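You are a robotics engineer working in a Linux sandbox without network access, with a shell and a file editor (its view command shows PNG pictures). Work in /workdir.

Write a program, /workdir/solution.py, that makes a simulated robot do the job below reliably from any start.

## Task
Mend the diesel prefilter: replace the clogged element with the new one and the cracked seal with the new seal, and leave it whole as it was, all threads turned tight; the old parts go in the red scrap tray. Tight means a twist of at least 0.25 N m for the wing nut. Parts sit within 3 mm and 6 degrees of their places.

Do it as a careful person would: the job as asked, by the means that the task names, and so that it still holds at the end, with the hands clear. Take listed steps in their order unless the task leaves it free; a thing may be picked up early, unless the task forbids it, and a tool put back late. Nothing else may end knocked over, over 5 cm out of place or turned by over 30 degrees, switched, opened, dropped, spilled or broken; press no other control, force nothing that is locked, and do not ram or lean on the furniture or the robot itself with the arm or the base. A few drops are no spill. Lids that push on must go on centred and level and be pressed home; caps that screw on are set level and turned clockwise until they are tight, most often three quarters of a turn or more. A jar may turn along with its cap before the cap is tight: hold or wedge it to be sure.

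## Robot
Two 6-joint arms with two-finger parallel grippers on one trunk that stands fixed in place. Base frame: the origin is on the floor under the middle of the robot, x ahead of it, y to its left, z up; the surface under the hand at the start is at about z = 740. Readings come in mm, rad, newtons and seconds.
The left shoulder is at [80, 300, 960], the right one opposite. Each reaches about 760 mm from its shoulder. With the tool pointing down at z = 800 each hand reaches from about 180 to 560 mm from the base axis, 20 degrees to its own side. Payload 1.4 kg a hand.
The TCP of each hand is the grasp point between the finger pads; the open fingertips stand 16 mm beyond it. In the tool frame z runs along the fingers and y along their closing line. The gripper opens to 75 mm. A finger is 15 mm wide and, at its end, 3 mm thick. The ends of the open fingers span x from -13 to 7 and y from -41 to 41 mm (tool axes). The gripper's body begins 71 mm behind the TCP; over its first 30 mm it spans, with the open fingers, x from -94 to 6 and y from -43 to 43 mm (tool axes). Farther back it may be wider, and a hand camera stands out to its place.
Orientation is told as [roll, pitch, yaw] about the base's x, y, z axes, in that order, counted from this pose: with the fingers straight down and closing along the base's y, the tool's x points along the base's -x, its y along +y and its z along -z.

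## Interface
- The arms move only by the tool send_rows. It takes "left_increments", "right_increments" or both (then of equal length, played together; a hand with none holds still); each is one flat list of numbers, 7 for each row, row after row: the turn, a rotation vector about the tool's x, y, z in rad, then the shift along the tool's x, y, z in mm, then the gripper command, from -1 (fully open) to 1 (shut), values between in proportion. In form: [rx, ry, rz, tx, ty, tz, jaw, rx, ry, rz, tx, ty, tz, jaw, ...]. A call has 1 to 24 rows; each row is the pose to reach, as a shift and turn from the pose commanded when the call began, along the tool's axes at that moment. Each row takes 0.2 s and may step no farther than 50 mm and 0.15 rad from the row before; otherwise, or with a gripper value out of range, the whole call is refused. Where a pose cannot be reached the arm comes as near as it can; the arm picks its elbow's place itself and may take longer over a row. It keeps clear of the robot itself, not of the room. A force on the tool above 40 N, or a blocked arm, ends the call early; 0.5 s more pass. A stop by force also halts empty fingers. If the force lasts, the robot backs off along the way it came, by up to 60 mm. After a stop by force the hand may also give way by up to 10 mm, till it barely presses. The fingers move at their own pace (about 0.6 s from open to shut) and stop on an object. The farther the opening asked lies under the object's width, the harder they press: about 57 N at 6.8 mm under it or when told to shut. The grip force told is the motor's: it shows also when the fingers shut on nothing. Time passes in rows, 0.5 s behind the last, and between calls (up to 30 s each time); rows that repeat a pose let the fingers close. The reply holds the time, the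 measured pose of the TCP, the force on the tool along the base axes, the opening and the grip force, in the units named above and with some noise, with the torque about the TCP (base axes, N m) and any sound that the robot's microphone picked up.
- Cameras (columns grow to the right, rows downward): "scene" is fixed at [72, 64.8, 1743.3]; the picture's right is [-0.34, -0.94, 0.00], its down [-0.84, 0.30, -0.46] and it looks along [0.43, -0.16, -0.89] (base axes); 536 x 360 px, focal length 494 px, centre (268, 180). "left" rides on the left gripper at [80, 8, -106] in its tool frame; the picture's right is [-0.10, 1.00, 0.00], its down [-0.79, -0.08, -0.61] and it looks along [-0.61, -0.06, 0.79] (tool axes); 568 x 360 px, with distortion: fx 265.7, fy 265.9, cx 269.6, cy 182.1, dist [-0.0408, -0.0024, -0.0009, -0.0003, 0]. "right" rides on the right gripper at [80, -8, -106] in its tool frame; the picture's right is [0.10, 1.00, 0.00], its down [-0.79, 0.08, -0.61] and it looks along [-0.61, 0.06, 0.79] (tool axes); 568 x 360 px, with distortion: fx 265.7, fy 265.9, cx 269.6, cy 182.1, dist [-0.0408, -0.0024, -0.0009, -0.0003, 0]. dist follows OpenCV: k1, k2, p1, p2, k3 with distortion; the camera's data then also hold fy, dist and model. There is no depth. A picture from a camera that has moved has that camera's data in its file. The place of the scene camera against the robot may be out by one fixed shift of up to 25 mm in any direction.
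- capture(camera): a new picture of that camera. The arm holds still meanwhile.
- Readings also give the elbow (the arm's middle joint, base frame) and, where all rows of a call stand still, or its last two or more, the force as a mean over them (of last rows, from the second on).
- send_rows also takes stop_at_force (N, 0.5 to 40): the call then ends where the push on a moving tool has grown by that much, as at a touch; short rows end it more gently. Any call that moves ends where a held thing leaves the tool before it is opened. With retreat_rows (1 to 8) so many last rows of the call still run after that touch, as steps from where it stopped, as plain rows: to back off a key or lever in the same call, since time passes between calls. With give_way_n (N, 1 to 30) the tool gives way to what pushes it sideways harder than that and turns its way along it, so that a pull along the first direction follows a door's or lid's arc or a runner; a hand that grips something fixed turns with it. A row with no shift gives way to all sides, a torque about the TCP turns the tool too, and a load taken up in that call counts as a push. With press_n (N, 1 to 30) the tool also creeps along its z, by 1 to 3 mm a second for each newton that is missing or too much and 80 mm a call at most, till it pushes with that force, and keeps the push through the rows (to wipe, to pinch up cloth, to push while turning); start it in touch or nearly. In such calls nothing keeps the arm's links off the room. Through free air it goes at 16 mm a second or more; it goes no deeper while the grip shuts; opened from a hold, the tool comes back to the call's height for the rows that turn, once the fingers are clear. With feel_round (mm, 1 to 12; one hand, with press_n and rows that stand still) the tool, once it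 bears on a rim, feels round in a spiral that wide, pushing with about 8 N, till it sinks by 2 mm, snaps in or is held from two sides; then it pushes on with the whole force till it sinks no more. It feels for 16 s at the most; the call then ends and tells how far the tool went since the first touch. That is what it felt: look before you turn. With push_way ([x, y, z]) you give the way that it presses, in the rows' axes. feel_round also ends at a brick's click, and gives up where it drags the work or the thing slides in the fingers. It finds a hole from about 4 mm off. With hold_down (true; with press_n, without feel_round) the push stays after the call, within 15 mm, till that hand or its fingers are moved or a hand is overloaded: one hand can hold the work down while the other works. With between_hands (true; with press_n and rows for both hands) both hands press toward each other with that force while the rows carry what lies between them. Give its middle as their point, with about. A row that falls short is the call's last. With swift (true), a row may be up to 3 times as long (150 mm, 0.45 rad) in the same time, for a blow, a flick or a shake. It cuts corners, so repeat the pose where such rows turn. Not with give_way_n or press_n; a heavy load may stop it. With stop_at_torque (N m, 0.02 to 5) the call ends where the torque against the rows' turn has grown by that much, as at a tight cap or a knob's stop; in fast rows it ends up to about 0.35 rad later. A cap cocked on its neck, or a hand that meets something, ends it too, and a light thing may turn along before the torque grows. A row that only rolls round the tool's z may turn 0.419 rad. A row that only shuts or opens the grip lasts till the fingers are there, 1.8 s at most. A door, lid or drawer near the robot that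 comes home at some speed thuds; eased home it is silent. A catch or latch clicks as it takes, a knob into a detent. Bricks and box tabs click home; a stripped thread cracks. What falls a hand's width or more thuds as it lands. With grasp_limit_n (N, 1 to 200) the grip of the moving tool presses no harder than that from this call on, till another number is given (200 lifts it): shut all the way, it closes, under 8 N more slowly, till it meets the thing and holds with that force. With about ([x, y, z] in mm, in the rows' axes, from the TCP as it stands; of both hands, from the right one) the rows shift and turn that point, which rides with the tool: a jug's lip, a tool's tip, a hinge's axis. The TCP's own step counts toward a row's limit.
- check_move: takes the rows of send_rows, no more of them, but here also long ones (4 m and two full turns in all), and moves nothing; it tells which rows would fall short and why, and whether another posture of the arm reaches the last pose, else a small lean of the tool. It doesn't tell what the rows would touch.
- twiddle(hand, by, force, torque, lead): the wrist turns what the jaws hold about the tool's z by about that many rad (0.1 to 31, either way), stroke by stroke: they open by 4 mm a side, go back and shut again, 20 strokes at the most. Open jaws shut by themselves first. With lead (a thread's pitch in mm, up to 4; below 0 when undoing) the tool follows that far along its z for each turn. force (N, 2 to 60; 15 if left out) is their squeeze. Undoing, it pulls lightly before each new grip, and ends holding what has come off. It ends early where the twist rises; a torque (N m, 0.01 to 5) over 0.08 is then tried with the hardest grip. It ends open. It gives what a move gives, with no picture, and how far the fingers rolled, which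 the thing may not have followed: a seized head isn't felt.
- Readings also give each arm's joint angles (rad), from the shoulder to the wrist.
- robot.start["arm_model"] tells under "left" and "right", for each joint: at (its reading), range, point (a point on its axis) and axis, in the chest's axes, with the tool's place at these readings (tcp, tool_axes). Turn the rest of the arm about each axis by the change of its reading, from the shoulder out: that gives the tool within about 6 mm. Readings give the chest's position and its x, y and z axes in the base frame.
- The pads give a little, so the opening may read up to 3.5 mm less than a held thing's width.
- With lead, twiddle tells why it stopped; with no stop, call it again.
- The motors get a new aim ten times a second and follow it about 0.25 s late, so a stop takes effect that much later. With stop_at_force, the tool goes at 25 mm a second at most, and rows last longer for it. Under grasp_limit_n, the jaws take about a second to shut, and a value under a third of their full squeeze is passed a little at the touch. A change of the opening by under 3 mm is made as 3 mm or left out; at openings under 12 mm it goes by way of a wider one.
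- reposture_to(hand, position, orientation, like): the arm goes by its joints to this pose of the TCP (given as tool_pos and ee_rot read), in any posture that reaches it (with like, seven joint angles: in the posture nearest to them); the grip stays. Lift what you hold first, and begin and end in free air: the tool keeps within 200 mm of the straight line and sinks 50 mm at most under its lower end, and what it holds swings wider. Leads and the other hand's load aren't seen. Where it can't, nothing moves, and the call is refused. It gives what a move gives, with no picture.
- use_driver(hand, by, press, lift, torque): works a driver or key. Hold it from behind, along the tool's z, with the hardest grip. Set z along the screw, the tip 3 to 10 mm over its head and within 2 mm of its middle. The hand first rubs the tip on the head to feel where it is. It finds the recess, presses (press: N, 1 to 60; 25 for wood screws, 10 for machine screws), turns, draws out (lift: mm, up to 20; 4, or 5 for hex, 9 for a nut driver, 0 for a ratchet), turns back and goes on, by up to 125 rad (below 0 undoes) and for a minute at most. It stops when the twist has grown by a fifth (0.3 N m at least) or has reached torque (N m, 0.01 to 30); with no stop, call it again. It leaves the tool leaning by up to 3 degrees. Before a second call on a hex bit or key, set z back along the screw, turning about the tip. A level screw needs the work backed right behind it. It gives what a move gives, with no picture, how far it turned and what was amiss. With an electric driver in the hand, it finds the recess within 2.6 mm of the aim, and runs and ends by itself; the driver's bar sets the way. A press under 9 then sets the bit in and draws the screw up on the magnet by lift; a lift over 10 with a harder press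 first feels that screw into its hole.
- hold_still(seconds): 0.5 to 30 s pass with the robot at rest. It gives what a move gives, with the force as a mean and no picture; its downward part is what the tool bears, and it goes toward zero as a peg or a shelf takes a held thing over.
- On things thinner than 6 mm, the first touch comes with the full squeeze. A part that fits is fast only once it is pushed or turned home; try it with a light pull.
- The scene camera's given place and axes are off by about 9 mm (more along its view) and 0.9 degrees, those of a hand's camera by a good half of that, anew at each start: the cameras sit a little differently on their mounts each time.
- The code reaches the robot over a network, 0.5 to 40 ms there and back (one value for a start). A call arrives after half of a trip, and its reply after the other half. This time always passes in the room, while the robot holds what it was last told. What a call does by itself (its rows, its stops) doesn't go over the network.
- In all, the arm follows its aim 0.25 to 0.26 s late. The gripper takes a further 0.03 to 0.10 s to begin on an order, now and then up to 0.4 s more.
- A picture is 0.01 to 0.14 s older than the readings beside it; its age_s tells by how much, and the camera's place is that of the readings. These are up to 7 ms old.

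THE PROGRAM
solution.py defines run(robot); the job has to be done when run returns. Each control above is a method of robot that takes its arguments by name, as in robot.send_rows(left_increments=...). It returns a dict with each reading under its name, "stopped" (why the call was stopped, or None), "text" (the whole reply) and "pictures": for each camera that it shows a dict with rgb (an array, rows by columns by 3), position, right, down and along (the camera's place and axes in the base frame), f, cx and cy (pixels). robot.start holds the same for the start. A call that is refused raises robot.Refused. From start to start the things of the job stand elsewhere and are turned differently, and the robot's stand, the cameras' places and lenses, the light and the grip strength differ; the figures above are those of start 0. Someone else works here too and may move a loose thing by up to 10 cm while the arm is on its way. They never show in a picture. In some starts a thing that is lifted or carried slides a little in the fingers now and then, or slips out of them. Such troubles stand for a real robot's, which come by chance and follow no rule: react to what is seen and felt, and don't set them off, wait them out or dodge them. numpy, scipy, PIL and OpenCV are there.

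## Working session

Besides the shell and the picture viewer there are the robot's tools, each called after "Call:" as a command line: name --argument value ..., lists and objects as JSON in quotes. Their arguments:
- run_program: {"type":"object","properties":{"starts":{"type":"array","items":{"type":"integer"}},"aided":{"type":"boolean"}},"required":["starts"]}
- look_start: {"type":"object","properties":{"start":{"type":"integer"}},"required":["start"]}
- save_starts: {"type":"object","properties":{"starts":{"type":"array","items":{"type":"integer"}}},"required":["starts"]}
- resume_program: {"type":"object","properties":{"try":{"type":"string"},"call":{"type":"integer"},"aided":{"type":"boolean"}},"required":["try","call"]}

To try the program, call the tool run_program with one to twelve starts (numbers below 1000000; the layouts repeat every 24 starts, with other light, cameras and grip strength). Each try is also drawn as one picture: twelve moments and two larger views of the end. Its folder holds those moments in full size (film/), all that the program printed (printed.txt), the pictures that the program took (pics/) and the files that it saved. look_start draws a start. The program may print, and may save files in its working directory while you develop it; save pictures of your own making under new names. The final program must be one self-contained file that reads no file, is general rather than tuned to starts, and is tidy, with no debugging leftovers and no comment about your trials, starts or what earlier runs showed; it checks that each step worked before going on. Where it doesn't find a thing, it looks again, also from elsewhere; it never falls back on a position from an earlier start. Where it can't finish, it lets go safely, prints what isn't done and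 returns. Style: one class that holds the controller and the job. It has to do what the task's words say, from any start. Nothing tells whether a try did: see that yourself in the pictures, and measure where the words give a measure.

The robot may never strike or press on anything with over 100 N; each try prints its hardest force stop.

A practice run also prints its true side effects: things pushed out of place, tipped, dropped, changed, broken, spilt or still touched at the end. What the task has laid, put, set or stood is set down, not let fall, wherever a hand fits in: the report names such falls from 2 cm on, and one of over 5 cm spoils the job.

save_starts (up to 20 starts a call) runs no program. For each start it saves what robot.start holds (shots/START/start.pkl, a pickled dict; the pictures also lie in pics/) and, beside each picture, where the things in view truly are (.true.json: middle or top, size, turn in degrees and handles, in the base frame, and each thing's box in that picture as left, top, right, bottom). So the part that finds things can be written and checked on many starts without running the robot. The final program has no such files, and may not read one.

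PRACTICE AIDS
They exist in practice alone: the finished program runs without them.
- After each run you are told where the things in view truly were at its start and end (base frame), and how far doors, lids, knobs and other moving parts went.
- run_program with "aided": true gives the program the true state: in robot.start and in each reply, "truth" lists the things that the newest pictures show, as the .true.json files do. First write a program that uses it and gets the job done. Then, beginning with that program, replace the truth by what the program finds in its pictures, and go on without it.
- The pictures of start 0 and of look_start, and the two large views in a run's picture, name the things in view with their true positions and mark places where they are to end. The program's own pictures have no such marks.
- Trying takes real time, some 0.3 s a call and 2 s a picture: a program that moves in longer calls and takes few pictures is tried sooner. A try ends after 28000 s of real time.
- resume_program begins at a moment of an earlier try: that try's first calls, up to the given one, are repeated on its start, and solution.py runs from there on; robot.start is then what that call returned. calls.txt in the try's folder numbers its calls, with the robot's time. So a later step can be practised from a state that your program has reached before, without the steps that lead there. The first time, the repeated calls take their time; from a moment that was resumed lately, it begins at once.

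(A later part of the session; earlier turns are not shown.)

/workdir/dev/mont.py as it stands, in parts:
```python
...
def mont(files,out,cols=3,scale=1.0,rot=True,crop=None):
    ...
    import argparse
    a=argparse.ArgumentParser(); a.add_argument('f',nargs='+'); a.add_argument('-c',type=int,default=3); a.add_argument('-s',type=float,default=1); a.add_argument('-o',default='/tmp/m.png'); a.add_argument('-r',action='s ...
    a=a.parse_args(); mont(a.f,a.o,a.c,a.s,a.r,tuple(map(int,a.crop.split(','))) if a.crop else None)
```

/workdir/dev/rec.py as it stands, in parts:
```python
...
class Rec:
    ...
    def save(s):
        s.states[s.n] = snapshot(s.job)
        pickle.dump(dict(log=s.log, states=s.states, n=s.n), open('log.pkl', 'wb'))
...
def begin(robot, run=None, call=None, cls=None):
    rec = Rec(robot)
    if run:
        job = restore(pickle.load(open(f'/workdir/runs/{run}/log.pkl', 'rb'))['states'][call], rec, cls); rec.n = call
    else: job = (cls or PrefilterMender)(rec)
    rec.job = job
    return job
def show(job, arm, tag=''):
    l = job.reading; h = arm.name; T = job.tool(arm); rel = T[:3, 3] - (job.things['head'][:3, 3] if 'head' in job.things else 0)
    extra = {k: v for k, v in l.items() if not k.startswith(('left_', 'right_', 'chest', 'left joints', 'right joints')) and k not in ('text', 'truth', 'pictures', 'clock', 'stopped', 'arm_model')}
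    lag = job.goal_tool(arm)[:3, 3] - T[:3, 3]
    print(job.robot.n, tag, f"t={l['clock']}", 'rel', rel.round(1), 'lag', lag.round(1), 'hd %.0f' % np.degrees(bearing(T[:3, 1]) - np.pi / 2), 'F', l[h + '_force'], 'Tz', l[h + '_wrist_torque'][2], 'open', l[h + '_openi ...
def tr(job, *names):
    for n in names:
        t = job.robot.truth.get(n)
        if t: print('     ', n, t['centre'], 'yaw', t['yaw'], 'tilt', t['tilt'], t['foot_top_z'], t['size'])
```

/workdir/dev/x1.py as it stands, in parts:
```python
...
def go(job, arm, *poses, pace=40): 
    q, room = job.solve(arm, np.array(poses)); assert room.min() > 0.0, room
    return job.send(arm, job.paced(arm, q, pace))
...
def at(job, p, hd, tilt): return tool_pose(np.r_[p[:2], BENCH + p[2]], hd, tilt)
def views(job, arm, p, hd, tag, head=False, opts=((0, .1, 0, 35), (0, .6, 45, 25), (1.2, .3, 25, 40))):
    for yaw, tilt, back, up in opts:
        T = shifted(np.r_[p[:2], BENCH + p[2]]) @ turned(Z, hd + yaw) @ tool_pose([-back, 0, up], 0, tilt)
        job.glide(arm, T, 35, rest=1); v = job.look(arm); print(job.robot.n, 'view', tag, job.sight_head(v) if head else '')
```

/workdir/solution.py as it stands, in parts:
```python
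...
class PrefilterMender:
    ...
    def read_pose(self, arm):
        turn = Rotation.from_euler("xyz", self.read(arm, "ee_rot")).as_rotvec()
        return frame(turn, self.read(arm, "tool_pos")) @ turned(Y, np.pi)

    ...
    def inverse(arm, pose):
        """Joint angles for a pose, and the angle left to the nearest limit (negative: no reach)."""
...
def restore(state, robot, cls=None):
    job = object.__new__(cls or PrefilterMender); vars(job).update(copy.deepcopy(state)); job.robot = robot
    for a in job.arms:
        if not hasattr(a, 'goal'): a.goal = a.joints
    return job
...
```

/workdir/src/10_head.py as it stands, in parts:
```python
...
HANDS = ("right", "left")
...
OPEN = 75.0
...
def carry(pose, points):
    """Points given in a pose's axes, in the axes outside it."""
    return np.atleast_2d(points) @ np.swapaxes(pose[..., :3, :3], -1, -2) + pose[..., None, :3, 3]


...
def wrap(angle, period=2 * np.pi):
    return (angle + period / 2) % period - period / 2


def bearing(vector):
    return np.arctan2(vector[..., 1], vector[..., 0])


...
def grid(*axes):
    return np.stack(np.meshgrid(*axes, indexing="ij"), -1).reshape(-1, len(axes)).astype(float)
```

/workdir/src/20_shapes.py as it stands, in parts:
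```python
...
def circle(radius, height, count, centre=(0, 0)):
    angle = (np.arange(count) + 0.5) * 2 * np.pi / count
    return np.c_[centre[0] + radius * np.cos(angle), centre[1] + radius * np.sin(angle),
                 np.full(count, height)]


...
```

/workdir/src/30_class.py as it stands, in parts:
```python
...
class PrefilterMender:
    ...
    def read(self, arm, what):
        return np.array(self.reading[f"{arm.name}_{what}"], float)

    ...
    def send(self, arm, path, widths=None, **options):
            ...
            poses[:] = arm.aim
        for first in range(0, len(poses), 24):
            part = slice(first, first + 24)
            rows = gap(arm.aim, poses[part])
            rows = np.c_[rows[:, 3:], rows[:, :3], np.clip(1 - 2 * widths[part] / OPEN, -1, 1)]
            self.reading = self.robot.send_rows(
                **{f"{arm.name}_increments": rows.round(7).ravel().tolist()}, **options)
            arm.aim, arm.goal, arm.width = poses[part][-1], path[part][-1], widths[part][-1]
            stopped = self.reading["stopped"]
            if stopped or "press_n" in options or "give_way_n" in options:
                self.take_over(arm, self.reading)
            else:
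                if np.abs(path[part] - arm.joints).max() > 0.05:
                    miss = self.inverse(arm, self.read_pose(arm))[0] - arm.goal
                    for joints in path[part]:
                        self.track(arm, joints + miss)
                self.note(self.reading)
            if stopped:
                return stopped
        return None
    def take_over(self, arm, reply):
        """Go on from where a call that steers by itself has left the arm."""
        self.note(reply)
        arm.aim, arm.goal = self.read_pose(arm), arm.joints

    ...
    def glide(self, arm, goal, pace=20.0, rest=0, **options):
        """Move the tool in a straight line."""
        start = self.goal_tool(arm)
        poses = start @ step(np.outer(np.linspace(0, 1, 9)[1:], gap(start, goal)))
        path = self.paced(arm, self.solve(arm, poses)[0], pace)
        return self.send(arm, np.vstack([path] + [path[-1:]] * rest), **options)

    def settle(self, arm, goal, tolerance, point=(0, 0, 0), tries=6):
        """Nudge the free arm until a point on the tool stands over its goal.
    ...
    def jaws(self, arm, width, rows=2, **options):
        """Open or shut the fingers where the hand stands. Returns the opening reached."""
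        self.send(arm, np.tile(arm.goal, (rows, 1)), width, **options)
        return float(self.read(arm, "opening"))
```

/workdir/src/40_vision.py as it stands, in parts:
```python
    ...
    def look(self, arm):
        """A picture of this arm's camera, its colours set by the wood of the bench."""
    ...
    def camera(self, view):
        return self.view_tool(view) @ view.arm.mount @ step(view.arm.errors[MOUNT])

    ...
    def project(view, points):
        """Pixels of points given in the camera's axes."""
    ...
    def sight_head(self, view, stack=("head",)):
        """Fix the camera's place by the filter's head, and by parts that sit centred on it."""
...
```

Call:
resume_program --try "006_start16" --call 54 --aided true

```text
start 16: the program ran to its end; ended at 273 s after 148 calls; force stops 1, the hardest at 52 N; side effects: pf collar on the floor; picture: runs/011_start16/film.png
truly, at the start (base frame, mm): new seal middle [362.0, -267.0, 755.0], turned -73.0 degrees; new element middle [391.0, -376.0, 770.0], turned 51.0 degrees; element collar middle [400.0, -100.0, 872.0], turned -90.0 degrees; filter bowl middle [400.0, -100.0, 842.0], turned -90.0 degrees; wing nut middle [400.0, -100.0, 899.0], turned -90.0 degrees; clogged element middle [400.0, -100.0, 833.0], turned -90.0 degrees; cracked seal middle [400.0, -100.0, 793.0], turned -90.0 degrees; scrap top [400.0, 170.0, 744.0], turned -90.0 degrees; seal rest middle [362.0, -267.0, 746.0], turned -73.0 degrees; red scrap tray middle [400.0, 170.0, 755.0], turned -90.0 degrees; leaflet middle [626.0, 26.0, 873.0], turned -86.0 degrees
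truly, at the end (base frame, mm): new seal middle [362.0, -267.0, 755.0], turned -73.0 degrees; new element middle [391.0, -376.0, 770.0], turned 51.0 degrees; filter bowl middle [255.0, -219.0, 786.0], turned -85.0 degrees; wing nut middle [298.0, -58.0, 752.0], turned 142.0 degrees; clogged element middle [292.0, -131.0, 761.0], turned -61.0 degrees; cracked seal middle [400.0, -100.0, 793.0], turned -90.0 degrees; scrap top [400.0, 170.0, 744.0], turned -90.0 degrees; red scrap tray middle [400.0, 170.0, 755.0], turned -90.0 degrees; seal rest middle [362.0, -267.0, 746.0], turned -73.0 degrees; leaflet middle [626.0, 26.0, 873.0], turned -86.0 degrees
00.0, 844.0] yaw -90.0 tilt 0 [814.0, 874.0] [41.0, 41.0, 60.0]
139 collar up t=211.7 rel [  9.8   5.6 143.5] lag [-9.7 -5.8 24.4] hd 29 F [-1.8, -0.6, -3.6] Tz -0.01 open 37.4 16.8  
      element collar [400.0, -99.0, 897.0] yaw -90.0 tilt 1 [887.0, 907.0] [34.0, 34.0, 19.0]
      clogged element [400.0, -100.0, 858.0] yaw -90.0 tilt 1 [827.0, 888.0] [41.0, 41.0, 60.0]
142 collar up t=213.9 rel [ 15.    8.6 191.4] lag [-15.5  -7.8  23.6] hd 29 F [0.3, 0.4, -2.0] Tz 0.02 open 37.1 17.1  
      element collar [406.0, -96.0, 946.0] yaw -90.0 tilt 5 [934.0, 957.0] [34.0, 34.0, 19.0]
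      clogged element [403.0, -98.0, 906.0] yaw -90.0 tilt 5 [874.0, 939.0] [41.0, 41.0, 60.0]
147 collar down t=219.2 rel [-109.5  -29.6   37.8] lag [  2.4   2.5 -20.8] hd 28 F [-3.9, -3.6, 30.5] Tz -0.02 open 37.0 23.2  
152 view collar 
154 view collar 
156 view collar 
      element collar [130.0, -214.0, 14.0] yaw 97.0 tilt 107 [-7.0, 35.0] [34.0, 34.0, 19.0]
159 view element on True
161 view element on False
163 view element on True
166 at element t=240.3 rel [35.9 19.2 74.5] lag [-35.8 -19.3  37.5] hd 28 F [0.0, -0.5, 0.9] Tz 0.04 open 75.0 0.0  
167 shut t=246.0 rel [35.1 19.1 71.7] lag [-35.1 -19.1  40.3] hd 28 F [0.8, -0.2, 0.3] Tz 0.02 open 0.0 0.1  
170 element up t=246.8 rel [37.4 20.1 82.6] lag [-37.7 -19.8  39.2] hd 28 F [-1.9, -2.1, -1.3] Tz 0.07 open 0.0 0.0  
      clogged element [292.0, -131.0, 761.0] yaw -61.0 tilt 90 [733.0, 788.0] [41.0, 41.0, 60.0]
173 element up t=247.9 rel [39.  21.  96.8] lag [-39.1 -20.8  40.2] hd 28 F [-2.4, -1.4, -1.4] Tz 0.01 open 0.0 0.0  
      clogged element [292.0, -131.0, 761.0] yaw -61.0 tilt 90 [733.0, 788.0] [41.0, 41.0, 60.0]
176 element up t=249.1 rel [ 41.3  22.5 120.8] lag [-41.3 -22.5  39.2] hd 28 F [-0.8, -0.7, -2.9] Tz 0.06 open 0.0 0.1  
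      clogged element [292.0, -131.0, 761.0] yaw -61.0 tilt 90 [733.0, 788.0] [41.0, 41.0, 60.0]
179 element up t=251.3 rel [ 49.1  26.7 198.3] lag [-49.6 -25.9  31.6] hd 28 F [-6.1, -3.6, -1.3] Tz -0.02 open 0.0 0.1  
      clogged element [292.0, -131.0, 761.0] yaw -61.0 tilt 90 [733.0, 788.0] [41.0, 41.0, 60.0]
184 element down t=256.0 rel [ 103.5 -134.3   18.8] lag [-30.7 -18.1  26.2] hd -0 F [6.7, 0.8, 3.3] Tz -0.01 open 0.0 0.0  
188 view old element 
190 view old element 
      clogged element [292.0, -131.0, 761.0] yaw -61.0 tilt 90 [733.0, 788.0] [41.0, 41.0, 60.0]
193 view seal on True
195 view seal on True
197 view seal on True
199 view seal on True
201 view seal on True
```

```bash
cd /workdir; cut -c1-150 runs/011_start16/printed.txt | head -62
```

```text
True
61 stroke t=79.9 rel [ -1.4   1.9 167.7] lag [ 0.5 -0.   0.3] hd -63 F [-6.8, -4.3, -1.4] Tz 0.1 open 55.8 0.0  
      wing nut [400.0, -100.0, 900.0] yaw 28.0 tilt 0 [888.0, 911.0] [46.0, 19.0, 23.0]
63 stroke t=85.5 rel [  1.4  -0.3 168.3] lag [-1.4  0.3  0.4] hd -63 F [5.6, 3.3, 0.6] Tz 0.12 open 55.8 0.0  
      wing nut [400.0, -100.0, 900.0] yaw -153.0 tilt 0 [889.0, 912.0] [46.0, 19.0, 23.0]
65 stroke t=91.1 rel [  0.9  -0.4 169.8] lag [-0.9  0.4 -0.5] hd -63 F [-4.6, -2.6, -1.7] Tz 0.08 open 55.8 0.0  
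      wing nut [400.0, -100.0, 901.0] yaw 26.0 tilt 0 [890.0, 913.0] [46.0, 19.0, 23.0]
67 stroke t=96.7 rel [  1.8   0.2 170.1] lag [-1.8 -0.2 -0.2] hd -63 F [5.7, 3.9, 0.6] Tz 0.07 open 55.8 0.0  
68 stroke t=102.4 rel [  0.3   0.6 169.1] lag [-0.3 -0.6  1.4] hd -63 F [-6.5, -4.7, -1.3] Tz 0.1 open 55.8 0.1  
69 stroke t=108.3 rel [  1.9  -0.1 171.3] lag [-1.9  0.1 -0.2] hd -63 F [4.8, 3.3, 2.2] Tz 0.0 open 55.8 0.1  
70 stroke t=113.8 rel [  1.3   0.3 171.9] lag [-1.3 -0.3 -0.2] hd -63 F [-6.1, -3.1, -2.2] Tz 0.09 open 55.8 0.1  
      wing nut [400.0, -100.0, 904.0] yaw 24.0 tilt 0 [892.0, 915.0] [46.0, 19.0, 23.0]
72 stroke t=119.6 rel [  1.   0. 172.] lag [-1.  -0.   0.3] hd -63 F [7.0, 3.8, 1.6] Tz 0.09 open 55.8 0.1  
73 stroke t=125.3 rel [  1.   -0.2 172.3] lag [-1.   0.2  0.7] hd -63 F [-5.1, -3.3, -2.2] Tz 0.07 open 55.8 0.1  
74 stroke t=131.1 rel [  2.3  -0.2 174.2] lag [-2.3  0.2 -0.5] hd -63 F [6.4, 4.6, 0.8] Tz 0.13 open 55.8 0.2  
75 stroke t=136.6 rel [  0.4  -0.1 173.3] lag [-0.4  0.1  0.9] hd -63 F [3.9, 2.3, -0.6] Tz 0.09 open 55.8 0.1  
76 stroke t=142.3 rel [  1.3   0.4 175. ] lag [-1.3 -0.4 -0.2] hd -63 F [2.8, 2.9, 1.6] Tz 0.07 open 55.8 0.0  
      wing nut [400.0, -100.0, 907.0] yaw -159.0 tilt 0 [895.0, 918.0] [46.0, 19.0, 23.0]
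78 stroke t=148.1 rel [  1.5  -0.6 176.7] lag [-1.5  0.6 -1.2] hd -63 F [3.7, 1.0, 0.4] Tz 0.09 open 55.8 0.1  
      wing nut [400.0, -100.0, 907.0] yaw 22.0 tilt 0 [895.0, 919.0] [46.0, 19.0, 23.0]
80 stroke t=151.7 rel [ -0.4   1.  176.4] lag [ 1.5 -3.  -0.2] hd -243 F [-5.8, -2.8, 0.4] Tz -0.04 open 44.8 28.8  
      wing nut [400.0, -100.0, 907.0] yaw -158.0 tilt 1 [895.0, 919.0] [46.0, 19.0, 23.0]
82 pull t=152.7 rel [ -0.4   0.4 209.3] lag [ 1.1 -1.8  1.8] hd -243 F [-5.2, -3.5, -4.6] Tz 0.07 open 44.8 28.8  
      wing nut [401.0, -100.0, 940.0] yaw -158.0 tilt 1 [928.0, 952.0] [46.0, 19.0, 23.0]
      wing nut [298.0, -58.0, 762.0] yaw 142.0 tilt 1 [750.0, 774.0] [46.0, 19.0, 23.0]
87 nut down t=158.2 rel [-98.6  47.3  20.3] lag [ 1.2  0.9 -4.3] hd 57 F [-3.3, -2.9, 8.0] Tz -0.02 open 44.8 27.9  
91 view nut 
93 view nut 
95 view nut 
      wing nut [298.0, -58.0, 752.0] yaw 142.0 tilt 0 [740.0, 763.0] [46.0, 19.0, 23.0]
99 at bowl t=173.0 rel [  0.8  -0.6 130.1] lag [-0.5 -0.  -0. ] hd 28 F [2.4, 1.4, 1.1] Tz -0.02 open 74.9 0.2  
100 shut t=174.9 rel [  0.3   0.2 128. ] lag [-0.2 -0.3  2.1] hd 28 F [-2.0, -0.8, -0.2] Tz 0.02 open 54.6 21.5  
103 bowl up t=175.7 rel [  0.3   0.4 136.2] lag [-0.3 -0.6  3.6] hd 28 F [5.1, 2.3, -1.3] Tz -0.04 open 54.6 21.3  
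      filter bowl [400.0, -101.0, 850.0] yaw -87.0 tilt 0 [804.0, 896.0] [56.0, 56.0, 92.0]
      element collar [400.0, -100.0, 872.0] yaw -90.0 tilt 0 [863.0, 882.0] [34.0, 34.0, 19.0]
106 bowl up t=176.8 rel [ -1.4  -0.6 150.5] lag [1.3 0.8 4.5] hd 28 F [-1.7, -1.3, -3.0] Tz -0.02 open 54.6 20.9  
      filter bowl [398.0, -102.0, 864.0] yaw -87.0 tilt 1 [818.0, 911.0] [56.0, 56.0, 92.0]
      element collar [400.0, -100.0, 872.0] yaw -90.0 tilt 0 [863.0, 882.0] [34.0, 34.0, 19.0]
109 bowl up t=179.4 rel [ -0.3   0.2 245.4] lag [ 0.2 -0.2  4.8] hd 29 F [-7.7, -4.9, -4.8] Tz 0.11 open 54.6 20.7  
      filter bowl [401.0, -101.0, 960.0] yaw -87.0 tilt 1 [914.0, 1006.0] [56.0, 56.0, 92.0]
      element collar [400.0, -100.0, 872.0] yaw -90.0 tilt 0 [863.0, 882.0] [34.0, 34.0, 19.0]
114 bowl down t=183.9 rel [-130.3 -103.7   71.7] lag [ 3.2  1.4 -1.7] hd 29 F [-1.7, -2.9, 7.4] Tz 0.02 open 54.6 20.6  
118 view bowl 
120 view bowl 
122 view bowl 
      filter bowl [271.0, -209.0, 786.0] yaw -87.0 tilt 0 [740.0, 832.0] [56.0, 56.0, 92.0]
125 view collar on True
127 view collar on True
129 view collar on True
132 at collar t=206.4 rel [  9.5   5.9 122.4] lag [-9.5 -5.8 20.7] hd 29 F [1.0, 0.1, 1.8] Tz 0.03 open 75.0 0.0  
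133 shut t=209.9 rel [  9.3   4.9 118.8] lag [-9.5 -4.5 24.2] hd 29 F [-6.0, -3.1, 0.1] Tz -0.04 open 37.4 17.8  
136 collar up t=210.7 rel [  9.9   5.2 129.9] lag [-9.8 -5.2 23. ] hd 28 F [-6.2, -4.5, -2.5] Tz 0.07 open 37.4 16.7  
      element collar [400.0, -100.0, 884.0] yaw -90.0 tilt 0 [874.0, 893.0] [34.0, 34.0, 19.0]
      clogged element [400.0, -100.0, 844.0] yaw -90.0 tilt 0 [814.0, 874.0] [41.0, 41.0, 60.0]
139 collar up t=211.7 rel [  9.8   5.6 143.5] lag [-9.7 -5.8 24.4] hd 29 F [-1.8, -0.6, -3.6] Tz -0.01 open 37.4 16.8  
      element collar [400.0, -99.0, 897.0] yaw -90.0 tilt 1 [887.0, 907.0] [34.0, 34.0, 19.0]
      clogged element [400.0, -100.0, 858.0] yaw -90.0 tilt 1 [827.0, 888.0] [41.0, 41.0, 60.0]
142 collar up t=213.9 rel [ 15.    8.6 191.4] lag [-15.5  -7.8  23.6] hd 29 F [0.3, 0.4, -2.0] Tz 0.02 open 37.1 17.1  
      element collar [406.0, -96.0, 946.0] yaw -90.0 tilt 5 [934.0, 957.0] [34.0, 34.0, 19.0]
      clogged element [403.0, -98.0, 906.0] yaw -90.0 tilt 5 [874.0, 939.0] [41.0, 41.0, 60.0]
147 collar down t=219.2 rel [-109.5  -29.6   37.8] lag [  2.4   2.5 -20.8] hd 28 F [-3.9, -3.6, 30.5] Tz -0.02 open 37.0 23.2  
152 view collar 
```

```bash
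cd /workdir && cat > /tmp/a.py <<'E'
import sys,pickle; sys.path.insert(0,'/workdir')
from solution import *
D=pickle.load(open('runs/011_start16/log.pkl','rb'))
for n in list(range(115,133))+list(range(147,167)):
    name,k,o=D['log'][n-54]
    if name!='send_rows': continue
    j=restore(D['states'][n],None); R=j.arms[0]
    t=[l for l in o['text'].split('\n') if not l.startswith(('left','right_','chest','clock','right joints'))]
    print(n,(R.aim[:3,3]-j.read_pose(R)[:3,3]).round(1),j.read_pose(R)[:3,3],'room %.2f'%j.inverse(R,R.aim)[1],o['stopped'],t)
print(R.limits)
E
python3 /tmp/a.py
```

```text
115 [ 0.7  1.7 -4.3] [ 270.  -206.4  810. ] room 0.50 None []
116 [1.  0.8 2.7] [ 274.8 -205.4  878.2] room 0.68 None []
117 [0.1 0.4 0.7] [ 274.1 -205.6  865.1] room 0.76 None []
119 [-8.8 -3.6 -2. ] [ 244.9 -222.8  856.5] room 0.22 None ["right hand out of reach, approached as far as the arm can: row 5 (row 5: the arm would meet the robot's body; short by 9.0 mm and 0.105 rad)"]
121 [-9.4 -5.6  3.5] [ 287.4 -224.5  866.9] room 0.61 None []
123 [-16.4  -8.1  19.7] [416.1 -91.5 928.6] room 0.55 None []
124 [-15.5  -7.5  19.3] [414.9 -92.9 915.6] room 0.30 None []
126 [-15.6  -7.   16.1] [ 376.4 -115.7  908.4] room 0.90 None []
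128 [-15.1  -7.9  18.6] [ 419.5 -119.3  920.9] room 0.33 None []
131 [-13.5  -8.3  19.5] [412.7 -92.1 906.7] room 0.63 None []
132 [-10.5  -5.9  16.6] [408.4 -93.5 861.5] room 0.81 None []
147 [ -0.3   1.4 -23.7] [ 288.6 -131.6  776.8] room 0.65 None []
148 [ 0.   1.5 -3.1] [ 288.3 -131.7  756.2] room 0.65 None []
149 [-1.4  1.  11.1] [ 294.9 -129.1  790.3] room 0.71 None []
150 [-0.9  0.8 11.4] [ 294.4 -128.9  790. ] room 0.71 None []
151 [-2.  -1.1  7.2] [ 294.  -128.8  791.9] room 0.93 None []
153 [-17.2  -9.4   0.5] [ 269.9 -142.8  787.7] room 0.20 None ["right hand out of reach, approached as far as the arm can: row 4 (row 4: the arm would meet the robot's body; short by 5.0 mm and 0.052 rad)"]
155 [-15.8 -10.9   8. ] [ 284.6 -115.4  795.6] room 0.69 None []
157 [-46.4 -27.4  45.7] [447.6 -74.7 902.5] room 0.55 None []
158 [-46.  -26.2  36. ] [446.  -75.2 898.7] room 0.30 None ['right hand out of reach, approached as far as the arm can: row 1 (row 1: joint 4 at its end (1 is at the shoulder); short by 2.0 mm and 0.052 rad)']
160 [-44.6 -25.1  34.6] [405.7 -97.6 890. ] room 0.90 None []
162 [-43.4 -30.1  34. ] [447.4 -96.8 905.2] room 0.33 None []
165 [-43.9 -24.8  35.7] [443.2 -76.4 889.9] room 0.63 None []
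166 [-36.8 -20.1  33.6] [434.1 -79.  813.3] room 0.92 None []
[[-2.58 -1.54 -0.21 -1.3  -1.54 -2.06]
 [ 3.02  2.06  2.81  1.78  1.54  2.06]]
```

```bash
cd /workdir && cat > dev/lg.py <<'E'
import sys,pickle,glob; sys.path.insert(0,'/workdir/dev')
src=''.join(open(f).read() for f in sorted(glob.glob('/workdir/src/[1-8]*.py')))+open('/workdir/dev/rec.py').read()
open('/tmp/cur_sol.py','w').write(src); sys.path.insert(0,'/tmp')
from cur_sol import *
from mont import mont
class Run:
    def __init__(s,name):
        s.D=pickle.load(open(glob.glob(f'/workdir/runs/{name}*/log.pkl')[0],'rb')); s.n0=s.D['n']-len(s.D['log'])+1
    def call(s,n): return s.D['log'][n-s.n0]
    def job(s,n): return restore(s.D['states'][n],None)
    def caps(s): return [n for n in range(s.n0+1,s.D['n']+1) if s.call(n)[0]=='capture']
    def truth(s,n):
        t={}
        for m in range(s.n0,n+1):
            for x in s.call(m)[2].get('truth') or []: t[x['name']]=x
        return t
    def view(s,n,after=True):
        j=s.job(n if after else n-1); name,k,o=s.call(n); j.robot=SimpleNamespace(capture=lambda **k:o)
        return j,j.look(j.arms[HANDS.index(k['camera'])])
def up(v,s): return cv2.resize(np.clip(np.asarray(v.lens['rgb'],np.float32)*v.arm.gain,0,255).astype(np.uint8),None,fx=s,fy=s,interpolation=cv2.INTER_CUBIC)
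def px(j,v,P): return j.project(v,carry(np.linalg.inv(j.camera(v)),P))
def dots(im,uv,s,col=(0,255,0),r=1):
    for u in np.atleast_2d(uv):
        if np.all(np.abs(u)<2000): cv2.circle(im,tuple(np.round(((u+.5)*s-.5)*16).astype(int).tolist()),int(r*16),col,-1,cv2.LINE_AA,4)
def crop(im,c,s,w,h=None,tag=None):
    h=h or w; c=np.ravel(c)
    M=np.float32([[1,0,-round(c[0]*s-w/2)],[0,1,-round(c[1]*s-h/2)]]); im=np.ascontiguousarray(cv2.warpAffine(im,M,(w,h))[::-1,::-1])
    if tag is not None: cv2.putText(im,str(tag),(3,13),0,.45,(0,0,0),3); cv2.putText(im,str(tag),(3,13),0,.45,(255,255,0),1)
    return im
def sheet(ims,cols=4): mont(ims,'/tmp/m.png',cols,rot=False)
def ray(j,v,uv):
    p=v.lens; K=np.array([[p['f'],0,p['cx']-.5],[0,p['fy'],p['cy']-.5],[0,0,1]])
    n=cv2.undistortPoints(np.asarray(uv,float).reshape(-1,1,2),K,np.array(p['dist'],float)).reshape(-1,2); C=j.camera(v)
    return C[:3,3],np.c_[n,np.ones(len(n))]@C[:3,:3].T
def rectify(j,v,origin,ex,ey,w,h,s):
    g=grid(np.arange(h*s),np.arange(w*s)); P=np.asarray(origin,float)+np.outer(g[:,1]/s,ex)+np.outer(g[:,0]/s,ey)
    return cv2.remap(up(v,1),np.float32(px(j,v,P)).reshape(int(h*s),int(w*s),2),None,cv2.INTER_CUBIC)
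E
cat > /tmp/a.py <<'E'
import sys; sys.path.insert(0,'/workdir/dev')
from lg import *
r=Run('011'); print(r.caps()); ims=[]
for n,p,s in [(91,[300,-40,750],4),(93,[300,-40,750],4),(95,[300,-40,750],4),(83,[-1,0,203],4),(125,[0,0,135],3),(127,[0,0,125],3),(129,[0,0,135],3),(134,[0,0,130],2.5),(118,[270,-190,790],2),(120,[270,-190,790],1.7),(197,[0,0,70],2),(195,[0,0,95],1.5)]:
    j,v=r.view(n); p=np.array(p,float)
    if p[2]<500: p+=j.things['head'][:3,3]
    ims.append(crop(up(v,s),px(j,v,p),s,380,380,n))
sheet(ims)
E
python3 /tmp/a.py
```

```text
[58, 62, 64, 66, 71, 77, 79, 81, 83, 86, 91, 93, 95, 98, 101, 102, 104, 105, 107, 108, 110, 111, 118, 120, 122, 125, 127, 129, 130, 134, 135, 137, 138, 140, 141, 143, 144, 152, 154, 156, 159, 161, 163, 164, 168, 169, 171, 172, 174, 175, 177, 178, 180, 181, 188, 190, 193, 195, 197, 199, 201, 202]
```

View /tmp/m.png

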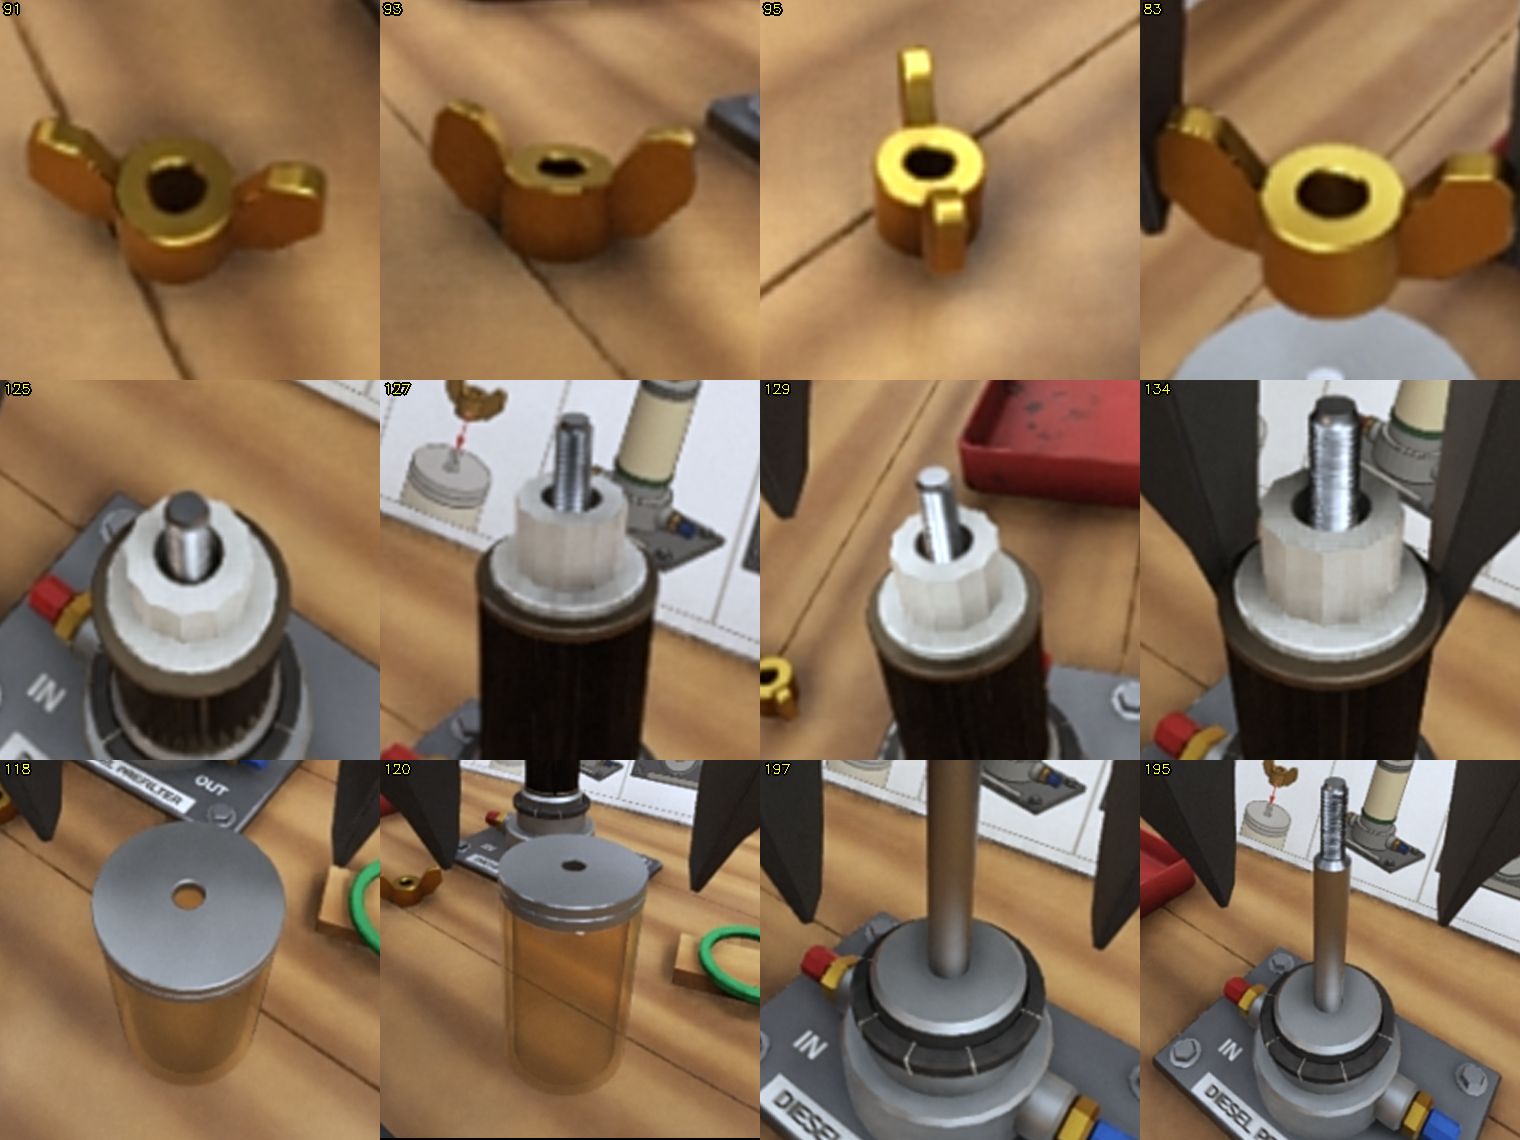

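```bash
cd /workdir && cat > /tmp/a.py <<'E'
import sys; sys.path.insert(0,'/workdir/dev')
from lg import *
r=Run('011')
for n in range(55,r.D['n']+1):
    name,k,o=r.call(n)
    if o['stopped']: print(n,o['stopped'])
for n in (146,147,148,149,183,184,185):
    name,k,o=r.call(n); print(n,[l for l in o['text'].split('\n') if not l.startswith(('left','chest','right_j','right_e','right j'))])
print(r.call(148)[2].keys())
E
python3 /tmp/a.py; ls runs/011_start16; grep -v 'send_rows$\|capture$' runs/011_start16/calls.txt | head
```

```text
196 stopped in row 3 (right hand): the force on the tool passed its limit at 52 N (the readings are from after the stop); the commanded pose is now the measured one
146 ['clock: 217.3', 'right_tool_pos: [288.6, -132.2, 783.4]', 'right_force: [-0.8, -3.2, 17.1]', 'right_wrist_torque: [-0.04, 0.11, 0.11]', 'right_opening: 34.7', 'right_finger_force: 18.8', 'heard: thud']
147 ['clock: 219.2', 'right_tool_pos: [288.6, -131.6, 776.8]', 'right_force: [-3.9, -3.6, 30.5]', 'right_wrist_torque: [-0.21, 0.15, -0.02]', 'right_opening: 37.0', 'right_finger_force: 23.2']
148 ['clock: 220.3', 'right_tool_pos: [288.3, -131.7, 756.2]', 'right_force: [1.0, -1.7, 13.7]', 'right_mean force: [-0.44, -1.74, 17.65]', 'right_wrist_torque: [0.36, 0.15, 0.04]', 'right_opening: 54.7', 'right_finger_force: 0.0']
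149 ['clock: 221.4', 'right_tool_pos: [294.9, -129.1, 790.3]', 'right_force: [0.4, 0.7, -4.4]', 'right_wrist_torque: [0.04, -0.09, -0.07]', 'right_opening: 55.0', 'right_finger_force: 0.0']
183 ['clock: 254.4', 'right_tool_pos: [508.0, -232.2, 770.5]', 'right_force: [2.0, 1.7, 2.0]', 'right_wrist_torque: [-0.05, 0.09, -0.06]', 'right_opening: 0.0', 'right_finger_force: 0.0']
184 ['clock: 256.0', 'right_tool_pos: [506.9, -231.8, 755.8]', 'right_force: [6.7, 0.8, 3.3]', 'right_wrist_torque: [0.01, 0.07, -0.01]', 'right_opening: 0.0', 'right_finger_force: 0.0']
185 ['clock: 257.9', 'right_tool_pos: [507.0, -238.1, 758.8]', 'right_force: [1.2, 0.3, 0.8]', 'right_mean force: [-1.08, -1.0, 0.92]', 'right_wrist_torque: [-0.13, 0.07, 0.02]', 'right_opening: 74.9', 'right_finger_force: 0.0']
dict_keys(['stopped', 'text', 'clock', 'left_tool_pos', 'left_ee_rot', 'left_force', 'left_mean force', 'left_wrist_torque', 'left_opening', 'left_finger_force', 'left_joint angles', 'left_elbow', 'right_tool_pos', 'right_ee_rot', 'right_force', 'right_mean force', 'right_wrist_torque', 'right_opening', 'right_finger_force', 'right_joint angles', 'right_elbow', "right joints allow a turn about the tool's z of", 'chest position', 'chest axes', 'truth', 'pictures'])
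calls.txt
film
film.png
log.pkl
pics
printed.txt
solution.py
```

```bash
cd /workdir
python3 - <<'E'
s=open('/workdir/src/30_class.py').read()
s=s.replace('''            stopped = self.reading["stopped"]
''','''            stopped = self.reading["stopped"]
            if "out of reach" in self.reading["text"]:
                stopped = stopped or "out of reach"
''')
open('/workdir/src/30_class.py','w').write(s)
s=open('/workdir/dev/rec.py').read()
s=s.replace("""    extra = {k: v for k, v in l.items() if not k.startswith(('left_', 'right_', 'chest', 'left joints', 'right joints')) and k not in ('text', 'truth', 'pictures', 'clock', 'stopped', 'arm_model')}""","""    extra = [x for x in l['text'].split('\\n') if not x.startswith(('left_', 'right_', 'chest', 'left joints', 'right joints', 'clock', 'stopped'))]""").replace("l['stopped'] or ''","(l['stopped'] or '')[:110]").replace("np.degrees(bearing(T[:3, 1]) - np.pi / 2)","np.degrees(wrap(bearing(T[:3, 1]) - np.pi / 2))")
open('/workdir/dev/rec.py','w').write(s)
E
cat > dev/e8.py <<'E'
def run(robot):
    job = begin(robot, '011_start16', 122)
    try:
        R, L = job.arms; HP = job.things['head']; H = HP[:3, 3]; h = H[:2]; az = .5
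        job.take_over(R, job.reading)
        go(job, R, at(job, [300, -150, 220], az, .3), at(job, [*h, 200], az, .3)); job.jaws(R, OPEN, 1); job.sight_head(job.look(R))
        job.glide(R, at(job, [*h, 144], az, .3), 10); show(job, R, 'at collar'); job.jaws(R, 0, grasp_limit_n=20); show(job, R, 'shut'); job.look(R); job.look(L)
        for z in (195,): job.glide(R, at(job, [*h, z], az, .3), 10); show(job, R, 'collar up'); job.look(R); job.look(L); tr(job, 'element collar')
        go(job, R, at(job, [300, -115, 215], az, .3)); job.glide(R, at(job, [300, -115, 40], az, .3), 35); job.look(R); job.glide(R, at(job, [300, -115, 17], az, .3), 6); show(job, R, 'collar down')
        job.jaws(R, 55); job.glide(R, at(job, [300, -115, 60], az, .3)); job.jaws(R, OPEN); views(job, R, [300, -115, 25], az, 'collar', opts=((0, .1, 0, 35), (0, .4, 25, 25), (-.7, .3, 10, 40))); tr(job, 'element collar')
        go(job, R, at(job, [300, -110, 220], az, .3), at(job, [*h, 200], az, .3)); views(job, R, [*h, 161], az, 'element on', True, opts=((0, .1, 0, 35), (0, .4, 25, 25))); job.look(L)
        job.glide(R, at(job, [*h, 190], az, .3), 25); job.glide(R, at(job, [*h, 116], az, .3), 10); show(job, R, 'at element'); job.jaws(R, 0, grasp_limit_n=20); show(job, R, 'shut'); job.look(R); job.look(L)
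        for z in (137, 230): job.glide(R, at(job, [*h, z], az, .3), 10); show(job, R, 'element up'); job.look(R); job.look(L); tr(job, 'clogged element')
        go(job, R, at(job, [470, -240, 230], 0, .3)); job.glide(R, at(job, [470, -240, 70], 0, .3), 35); job.glide(R, at(job, [470, -240, 49], 0, .3), 6); show(job, R, 'element down')
        job.jaws(R, OPEN); job.glide(R, at(job, [470, -240, 110], 0, .3)); views(job, R, [470, -240, 60], 0, 'old element', opts=((0, .1, 0, 35), (0, .6, 45, 25))); tr(job, 'clogged element')
        hd = az + 1.3; t = -.25
        go(job, R, at(job, [420, -220, 220], az, .3), at(job, [*h, 200], hd, t)); job.jaws(R, OPEN, 1); print(job.sight_head(job.look(R)))
        job.glide(R, at(job, [*h, 105], hd, t), 15, rest=1); show(job, R); print(job.sight_head(job.look(R))); job.look(L)
        job.glide(R, at(job, [*h, 62], hd, t), 10, stop_at_force=15); show(job, R, 'at seal'); job.settle(R, at(job, [*h, 62], hd, t), 1); show(job, R, 'at seal'); job.look(R); job.look(L)
        job.jaws(R, 0, grasp_limit_n=3); show(job, R, 'shut 3'); job.look(R)
        job.jaws(R, 0, grasp_limit_n=20); show(job, R, 'shut 20'); job.look(R); job.look(L)
        for z in (68, 74, 80, 86, 92, 98, 130, 190): job.glide(R, at(job, [*h, z], hd, t), 10, rest=2); show(job, R, 'seal up'); job.look(R); job.look(L); tr(job, 'cracked seal')
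    finally: job.robot.save()
E
dev/mk x1.py e8.py
```

```text
(no output)
```

Call:
resume_program --try "011_start16" --call 122 --aided true

```text
start 16: the program ran to its end; ended at 268 s after 88 calls; force stops 0; side effects: pf seal old was dropped, not set down; picture: runs/012_start16/film.png
truly, at the start (base frame, mm): new seal middle [362.0, -267.0, 755.0], turned -73.0 degrees; new element middle [391.0, -376.0, 770.0], turned 51.0 degrees; element collar middle [400.0, -100.0, 872.0], turned -90.0 degrees; filter bowl middle [400.0, -100.0, 842.0], turned -90.0 degrees; wing nut middle [400.0, -100.0, 899.0], turned -90.0 degrees; clogged element middle [400.0, -100.0, 833.0], turned -90.0 degrees; cracked seal middle [400.0, -100.0, 793.0], turned -90.0 degrees; scrap top [400.0, 170.0, 744.0], turned -90.0 degrees; seal rest middle [362.0, -267.0, 746.0], turned -73.0 degrees; red scrap tray middle [400.0, 170.0, 755.0], turned -90.0 degrees; leaflet middle [626.0, 26.0, 873.0], turned -86.0 degrees
truly, at the end (base frame, mm): new seal middle [362.0, -267.0, 755.0], turned -73.0 degrees; new element middle [391.0, -376.0, 770.0], turned 51.0 degrees; element collar middle [303.0, -130.0, 749.0], turned -106.0 degrees; filter bowl middle [258.0, -210.0, 786.0], turned -77.0 degrees; wing nut middle [298.0, -58.0, 752.0], turned 142.0 degrees; clogged element middle [479.0, -249.0, 770.0], turned -119.0 degrees; cracked seal middle [409.0, -96.0, 799.0], turned -79.0 degrees; scrap top [400.0, 170.0, 744.0], turned -90.0 degrees; red scrap tray middle [400.0, 170.0, 755.0], turned -90.0 degrees; seal rest middle [362.0, -267.0, 746.0], turned -73.0 degrees; leaflet middle [626.0, 26.0, 873.0], turned -86.0 degrees
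F [4.5, 0.5, 0.8] Tz -0.03 open 39.7 16.6  
169 view old element 
171 view old element 
      clogged element [479.0, -249.0, 770.0] yaw -119.0 tilt 0 [740.0, 800.0] [41.0, 41.0, 60.0]
True
175  t=249.5 rel [ -2.2   0.1 104.7] lag [ 2.1 -0.2  0.3] hd 103 F [0.1, 1.3, 0.8] Tz 0.01 open 74.6 0.1  
True
178 at seal t=252.0 rel [-2.1 -0.1 62.4] lag [ 2.   0.2 -0.5] hd 103 F [0.8, 0.6, 0.5] Tz 0.0 open 74.6 0.1  
179 at seal t=252.7 rel [ 0.   0.4 63.1] lag [-0.2 -0.3 -0.5] hd 104 F [2.4, 1.6, 0.1] Tz -0.07 open 74.6 0.1  
182 shut 3 t=255.4 rel [ 0.   0.  64.1] lag [-0.4  0.  -1.7] hd 104 F [-1.1, 0.1, -0.2] Tz 0.0 open 57.3 6.4  
184 shut 20 t=256.4 rel [ 0.1 -0.1 64.1] lag [-0.4  0.2 -1.7] hd 104 F [0.6, 0.1, 0.0] Tz -0.03 open 56.8 15.9  
187 seal up t=257.6 rel [-0.3  0.2 64.8] lag [0.  0.5 3.3] hd 103 F [0.5, -0.6, -3.5] Tz 0.02 open 56.8 15.4  
      cracked seal [400.0, -100.0, 793.0] yaw -90.0 tilt 0 [790.0, 797.0] [58.0, 58.0, 6.0]
190 seal up t=258.8 rel [-0.6  0.2 66.3] lag [0.4 0.1 7.7] hd 103 F [0.1, -0.5, -4.6] Tz -0.02 open 56.8 15.2  
      cracked seal [400.0, -100.0, 795.0] yaw -90.0 tilt 1 [791.0, 798.0] [58.0, 58.0, 6.0]
193 seal up t=260.1 rel [-0.9 -0.  71.6] lag [0.8 0.  8.2] hd 103 F [0.9, 0.6, -4.5] Tz 0.0 open 56.8 15.8  
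      cracked seal [399.0, -100.0, 800.0] yaw -90.0 tilt 1 [796.0, 803.0] [58.0, 58.0, 6.0]
196 seal up t=261.3 rel [-1.8 -0.4 83.7] lag [1.8 0.3 2.3] hd 103 F [-1.4, -1.6, -1.3] Tz -0.01 open 56.8 15.9  
      cracked seal [399.0, -100.0, 812.0] yaw -90.0 tilt 3 [808.0, 817.0] [58.0, 58.0, 6.0]
199 seal up t=262.5 rel [-0.4  0.3 91.5] lag [ 0.3 -0.3  0.5] hd 103 F [-1.0, 0.0, -1.8] Tz -0.01 open 56.8 15.5  
      cracked seal [400.0, -100.0, 820.0] yaw -90.0 tilt 3 [816.0, 825.0] [58.0, 58.0, 6.0]
202 seal up t=263.7 rel [-0.8 -0.  97. ] lag [0.8 0.  1. ] hd 103 F [0.4, 0.3, -1.3] Tz 0.04 open 56.8 15.5  
      cracked seal [400.0, -100.0, 826.0] yaw -90.0 tilt 3 [821.0, 831.0] [58.0, 58.0, 6.0]
205 seal up t=265.5 rel [ -0.2   1.  129.5] lag [ 0.3 -1.1  0.4] hd 103 F [0.5, 1.4, -0.9] Tz -0.01 open 56.8 14.9  
      cracked seal [401.0, -99.0, 858.0] yaw -90.0 tilt 3 [854.0, 863.0] [58.0, 58.0, 6.0]
208 seal up t=267.9 rel [ -1.4   1.4 190.7] lag [0. 0. 0.] hd 103 F [-6.6, -7.2, -2.6] Tz -0.08 open 39.2 0.0 stopped in row 8 (right hand): the held thing left the tool; the commanded pose is now the measured one ['heard: thud']
      cracked seal [409.0, -96.0, 799.0] yaw -79.0 tilt 39 [775.0, 823.0] [58.0, 58.0, 6.0]
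```

```bash
cd /workdir; cut -c1-150 runs/012_start16/printed.txt | head -24
```

```text
126 at collar t=198.6 rel [ -0.8  -0.1 144.9] lag [ 0.9  0.2 -0.8] hd 29 F [5.5, 3.5, 2.3] Tz 0.0 open 75.0 0.0  
127 shut t=202.3 rel [ -2.2  -0.5 141.7] lag [2.3 0.6 2.4] hd 29 F [-3.5, -2.5, -0.2] Tz -0.06 open 32.0 16.7  
130 collar up t=204.2 rel [ -0.8   0.5 193.9] lag [0.5 0.  0.9] hd 29 F [-2.7, -1.4, -2.4] Tz 0.02 open 32.0 17.1  
      element collar [402.0, -98.0, 925.0] yaw -106.0 tilt 0 [915.0, 934.0] [34.0, 34.0, 19.0]
136 collar down t=208.5 rel [-99.  -27.8  18.2] lag [ 1.8  0.8 -1.2] hd 29 F [0.3, -1.1, 2.2] Tz 0.04 open 32.0 17.7  
141 view collar 
143 view collar 
145 view collar 
      element collar [303.0, -130.0, 749.0] yaw -106.0 tilt 0 [740.0, 759.0] [34.0, 34.0, 19.0]
148 view element on True
150 view element on True
153 at element t=224.8 rel [ -2.4  -0.4 115.4] lag [ 2.7 -0.1  0.6] hd 29 F [-0.1, 1.2, 1.6] Tz 0.01 open 75.0 0.0  
154 shut t=228.2 rel [ -2.7  -0.7 112.9] lag [3.  0.2 3.1] hd 29 F [-0.8, -0.8, -0.3] Tz 0.05 open 39.7 16.1  
157 element up t=229.4 rel [ -2.9  -0.5 135.1] lag [2.9 0.6 1.7] hd 29 F [0.2, -0.5, -1.6] Tz -0.01 open 39.7 16.3  
      clogged element [400.0, -100.0, 855.0] yaw -90.0 tilt 1 [825.0, 885.0] [41.0, 41.0, 60.0]
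160 element up t=232.0 rel [ -1.7   0.5 229.1] lag [1.4 0.1 0.9] hd 29 F [-0.3, 0.1, -1.6] Tz -0.04 open 39.7 16.4  
      clogged element [402.0, -99.0, 949.0] yaw -90.0 tilt 0 [919.0, 979.0] [41.0, 41.0, 60.0]
165 element down t=236.5 rel [  71.7 -151.4   49.8] lag [ 1.1 -0.9 -0.8] hd 0 F [4.5, 0.5, 0.8] Tz -0.03 open 39.7 16.6  
169 view old element 
171 view old element 
      clogged element [479.0, -249.0, 770.0] yaw -119.0 tilt 0 [740.0, 800.0] [41.0, 41.0, 60.0]
True
175  t=249.5 rel [ -2.2   0.1 104.7] lag [ 2.1 -0.2  0.3] hd 103 F [0.1, 1.3, 0.8] Tz 0.01 open 74.6 0.1  
True
```

```bash
cd /workdir && cat > /tmp/a.py <<'E'
import sys; sys.path.insert(0,'/workdir/dev')
from lg import *
r=Run('012'); print(r.caps()); ims=[]
for n,p,s in [(128,[0,0,135],3),(131,[0,0,185],3),(132,[0,0,190],4),(161,[0,0,210],2),(185,[0,0,53],2),(186,[0,0,105],1.8),(206,[0,0,118],2),(207,[0,0,125],3),(209,[0,0,60],2),(210,[0,0,70],3)]:
    j,v=r.view(n); p=np.array(p,float)
    if p[2]<500: p+=j.things['head'][:3,3]
    ims.append(crop(up(v,s),px(j,v,p),s,300,300,n))
sheet(ims,5)
E
python3 /tmp/a.py
```

```text
[125, 128, 129, 131, 132, 135, 141, 143, 145, 148, 150, 151, 155, 156, 158, 159, 161, 162, 169, 171, 174, 176, 177, 180, 181, 183, 185, 186, 188, 189, 191, 192, 194, 195, 197, 198, 200, 201, 203, 204, 206, 207, 209, 210]
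```

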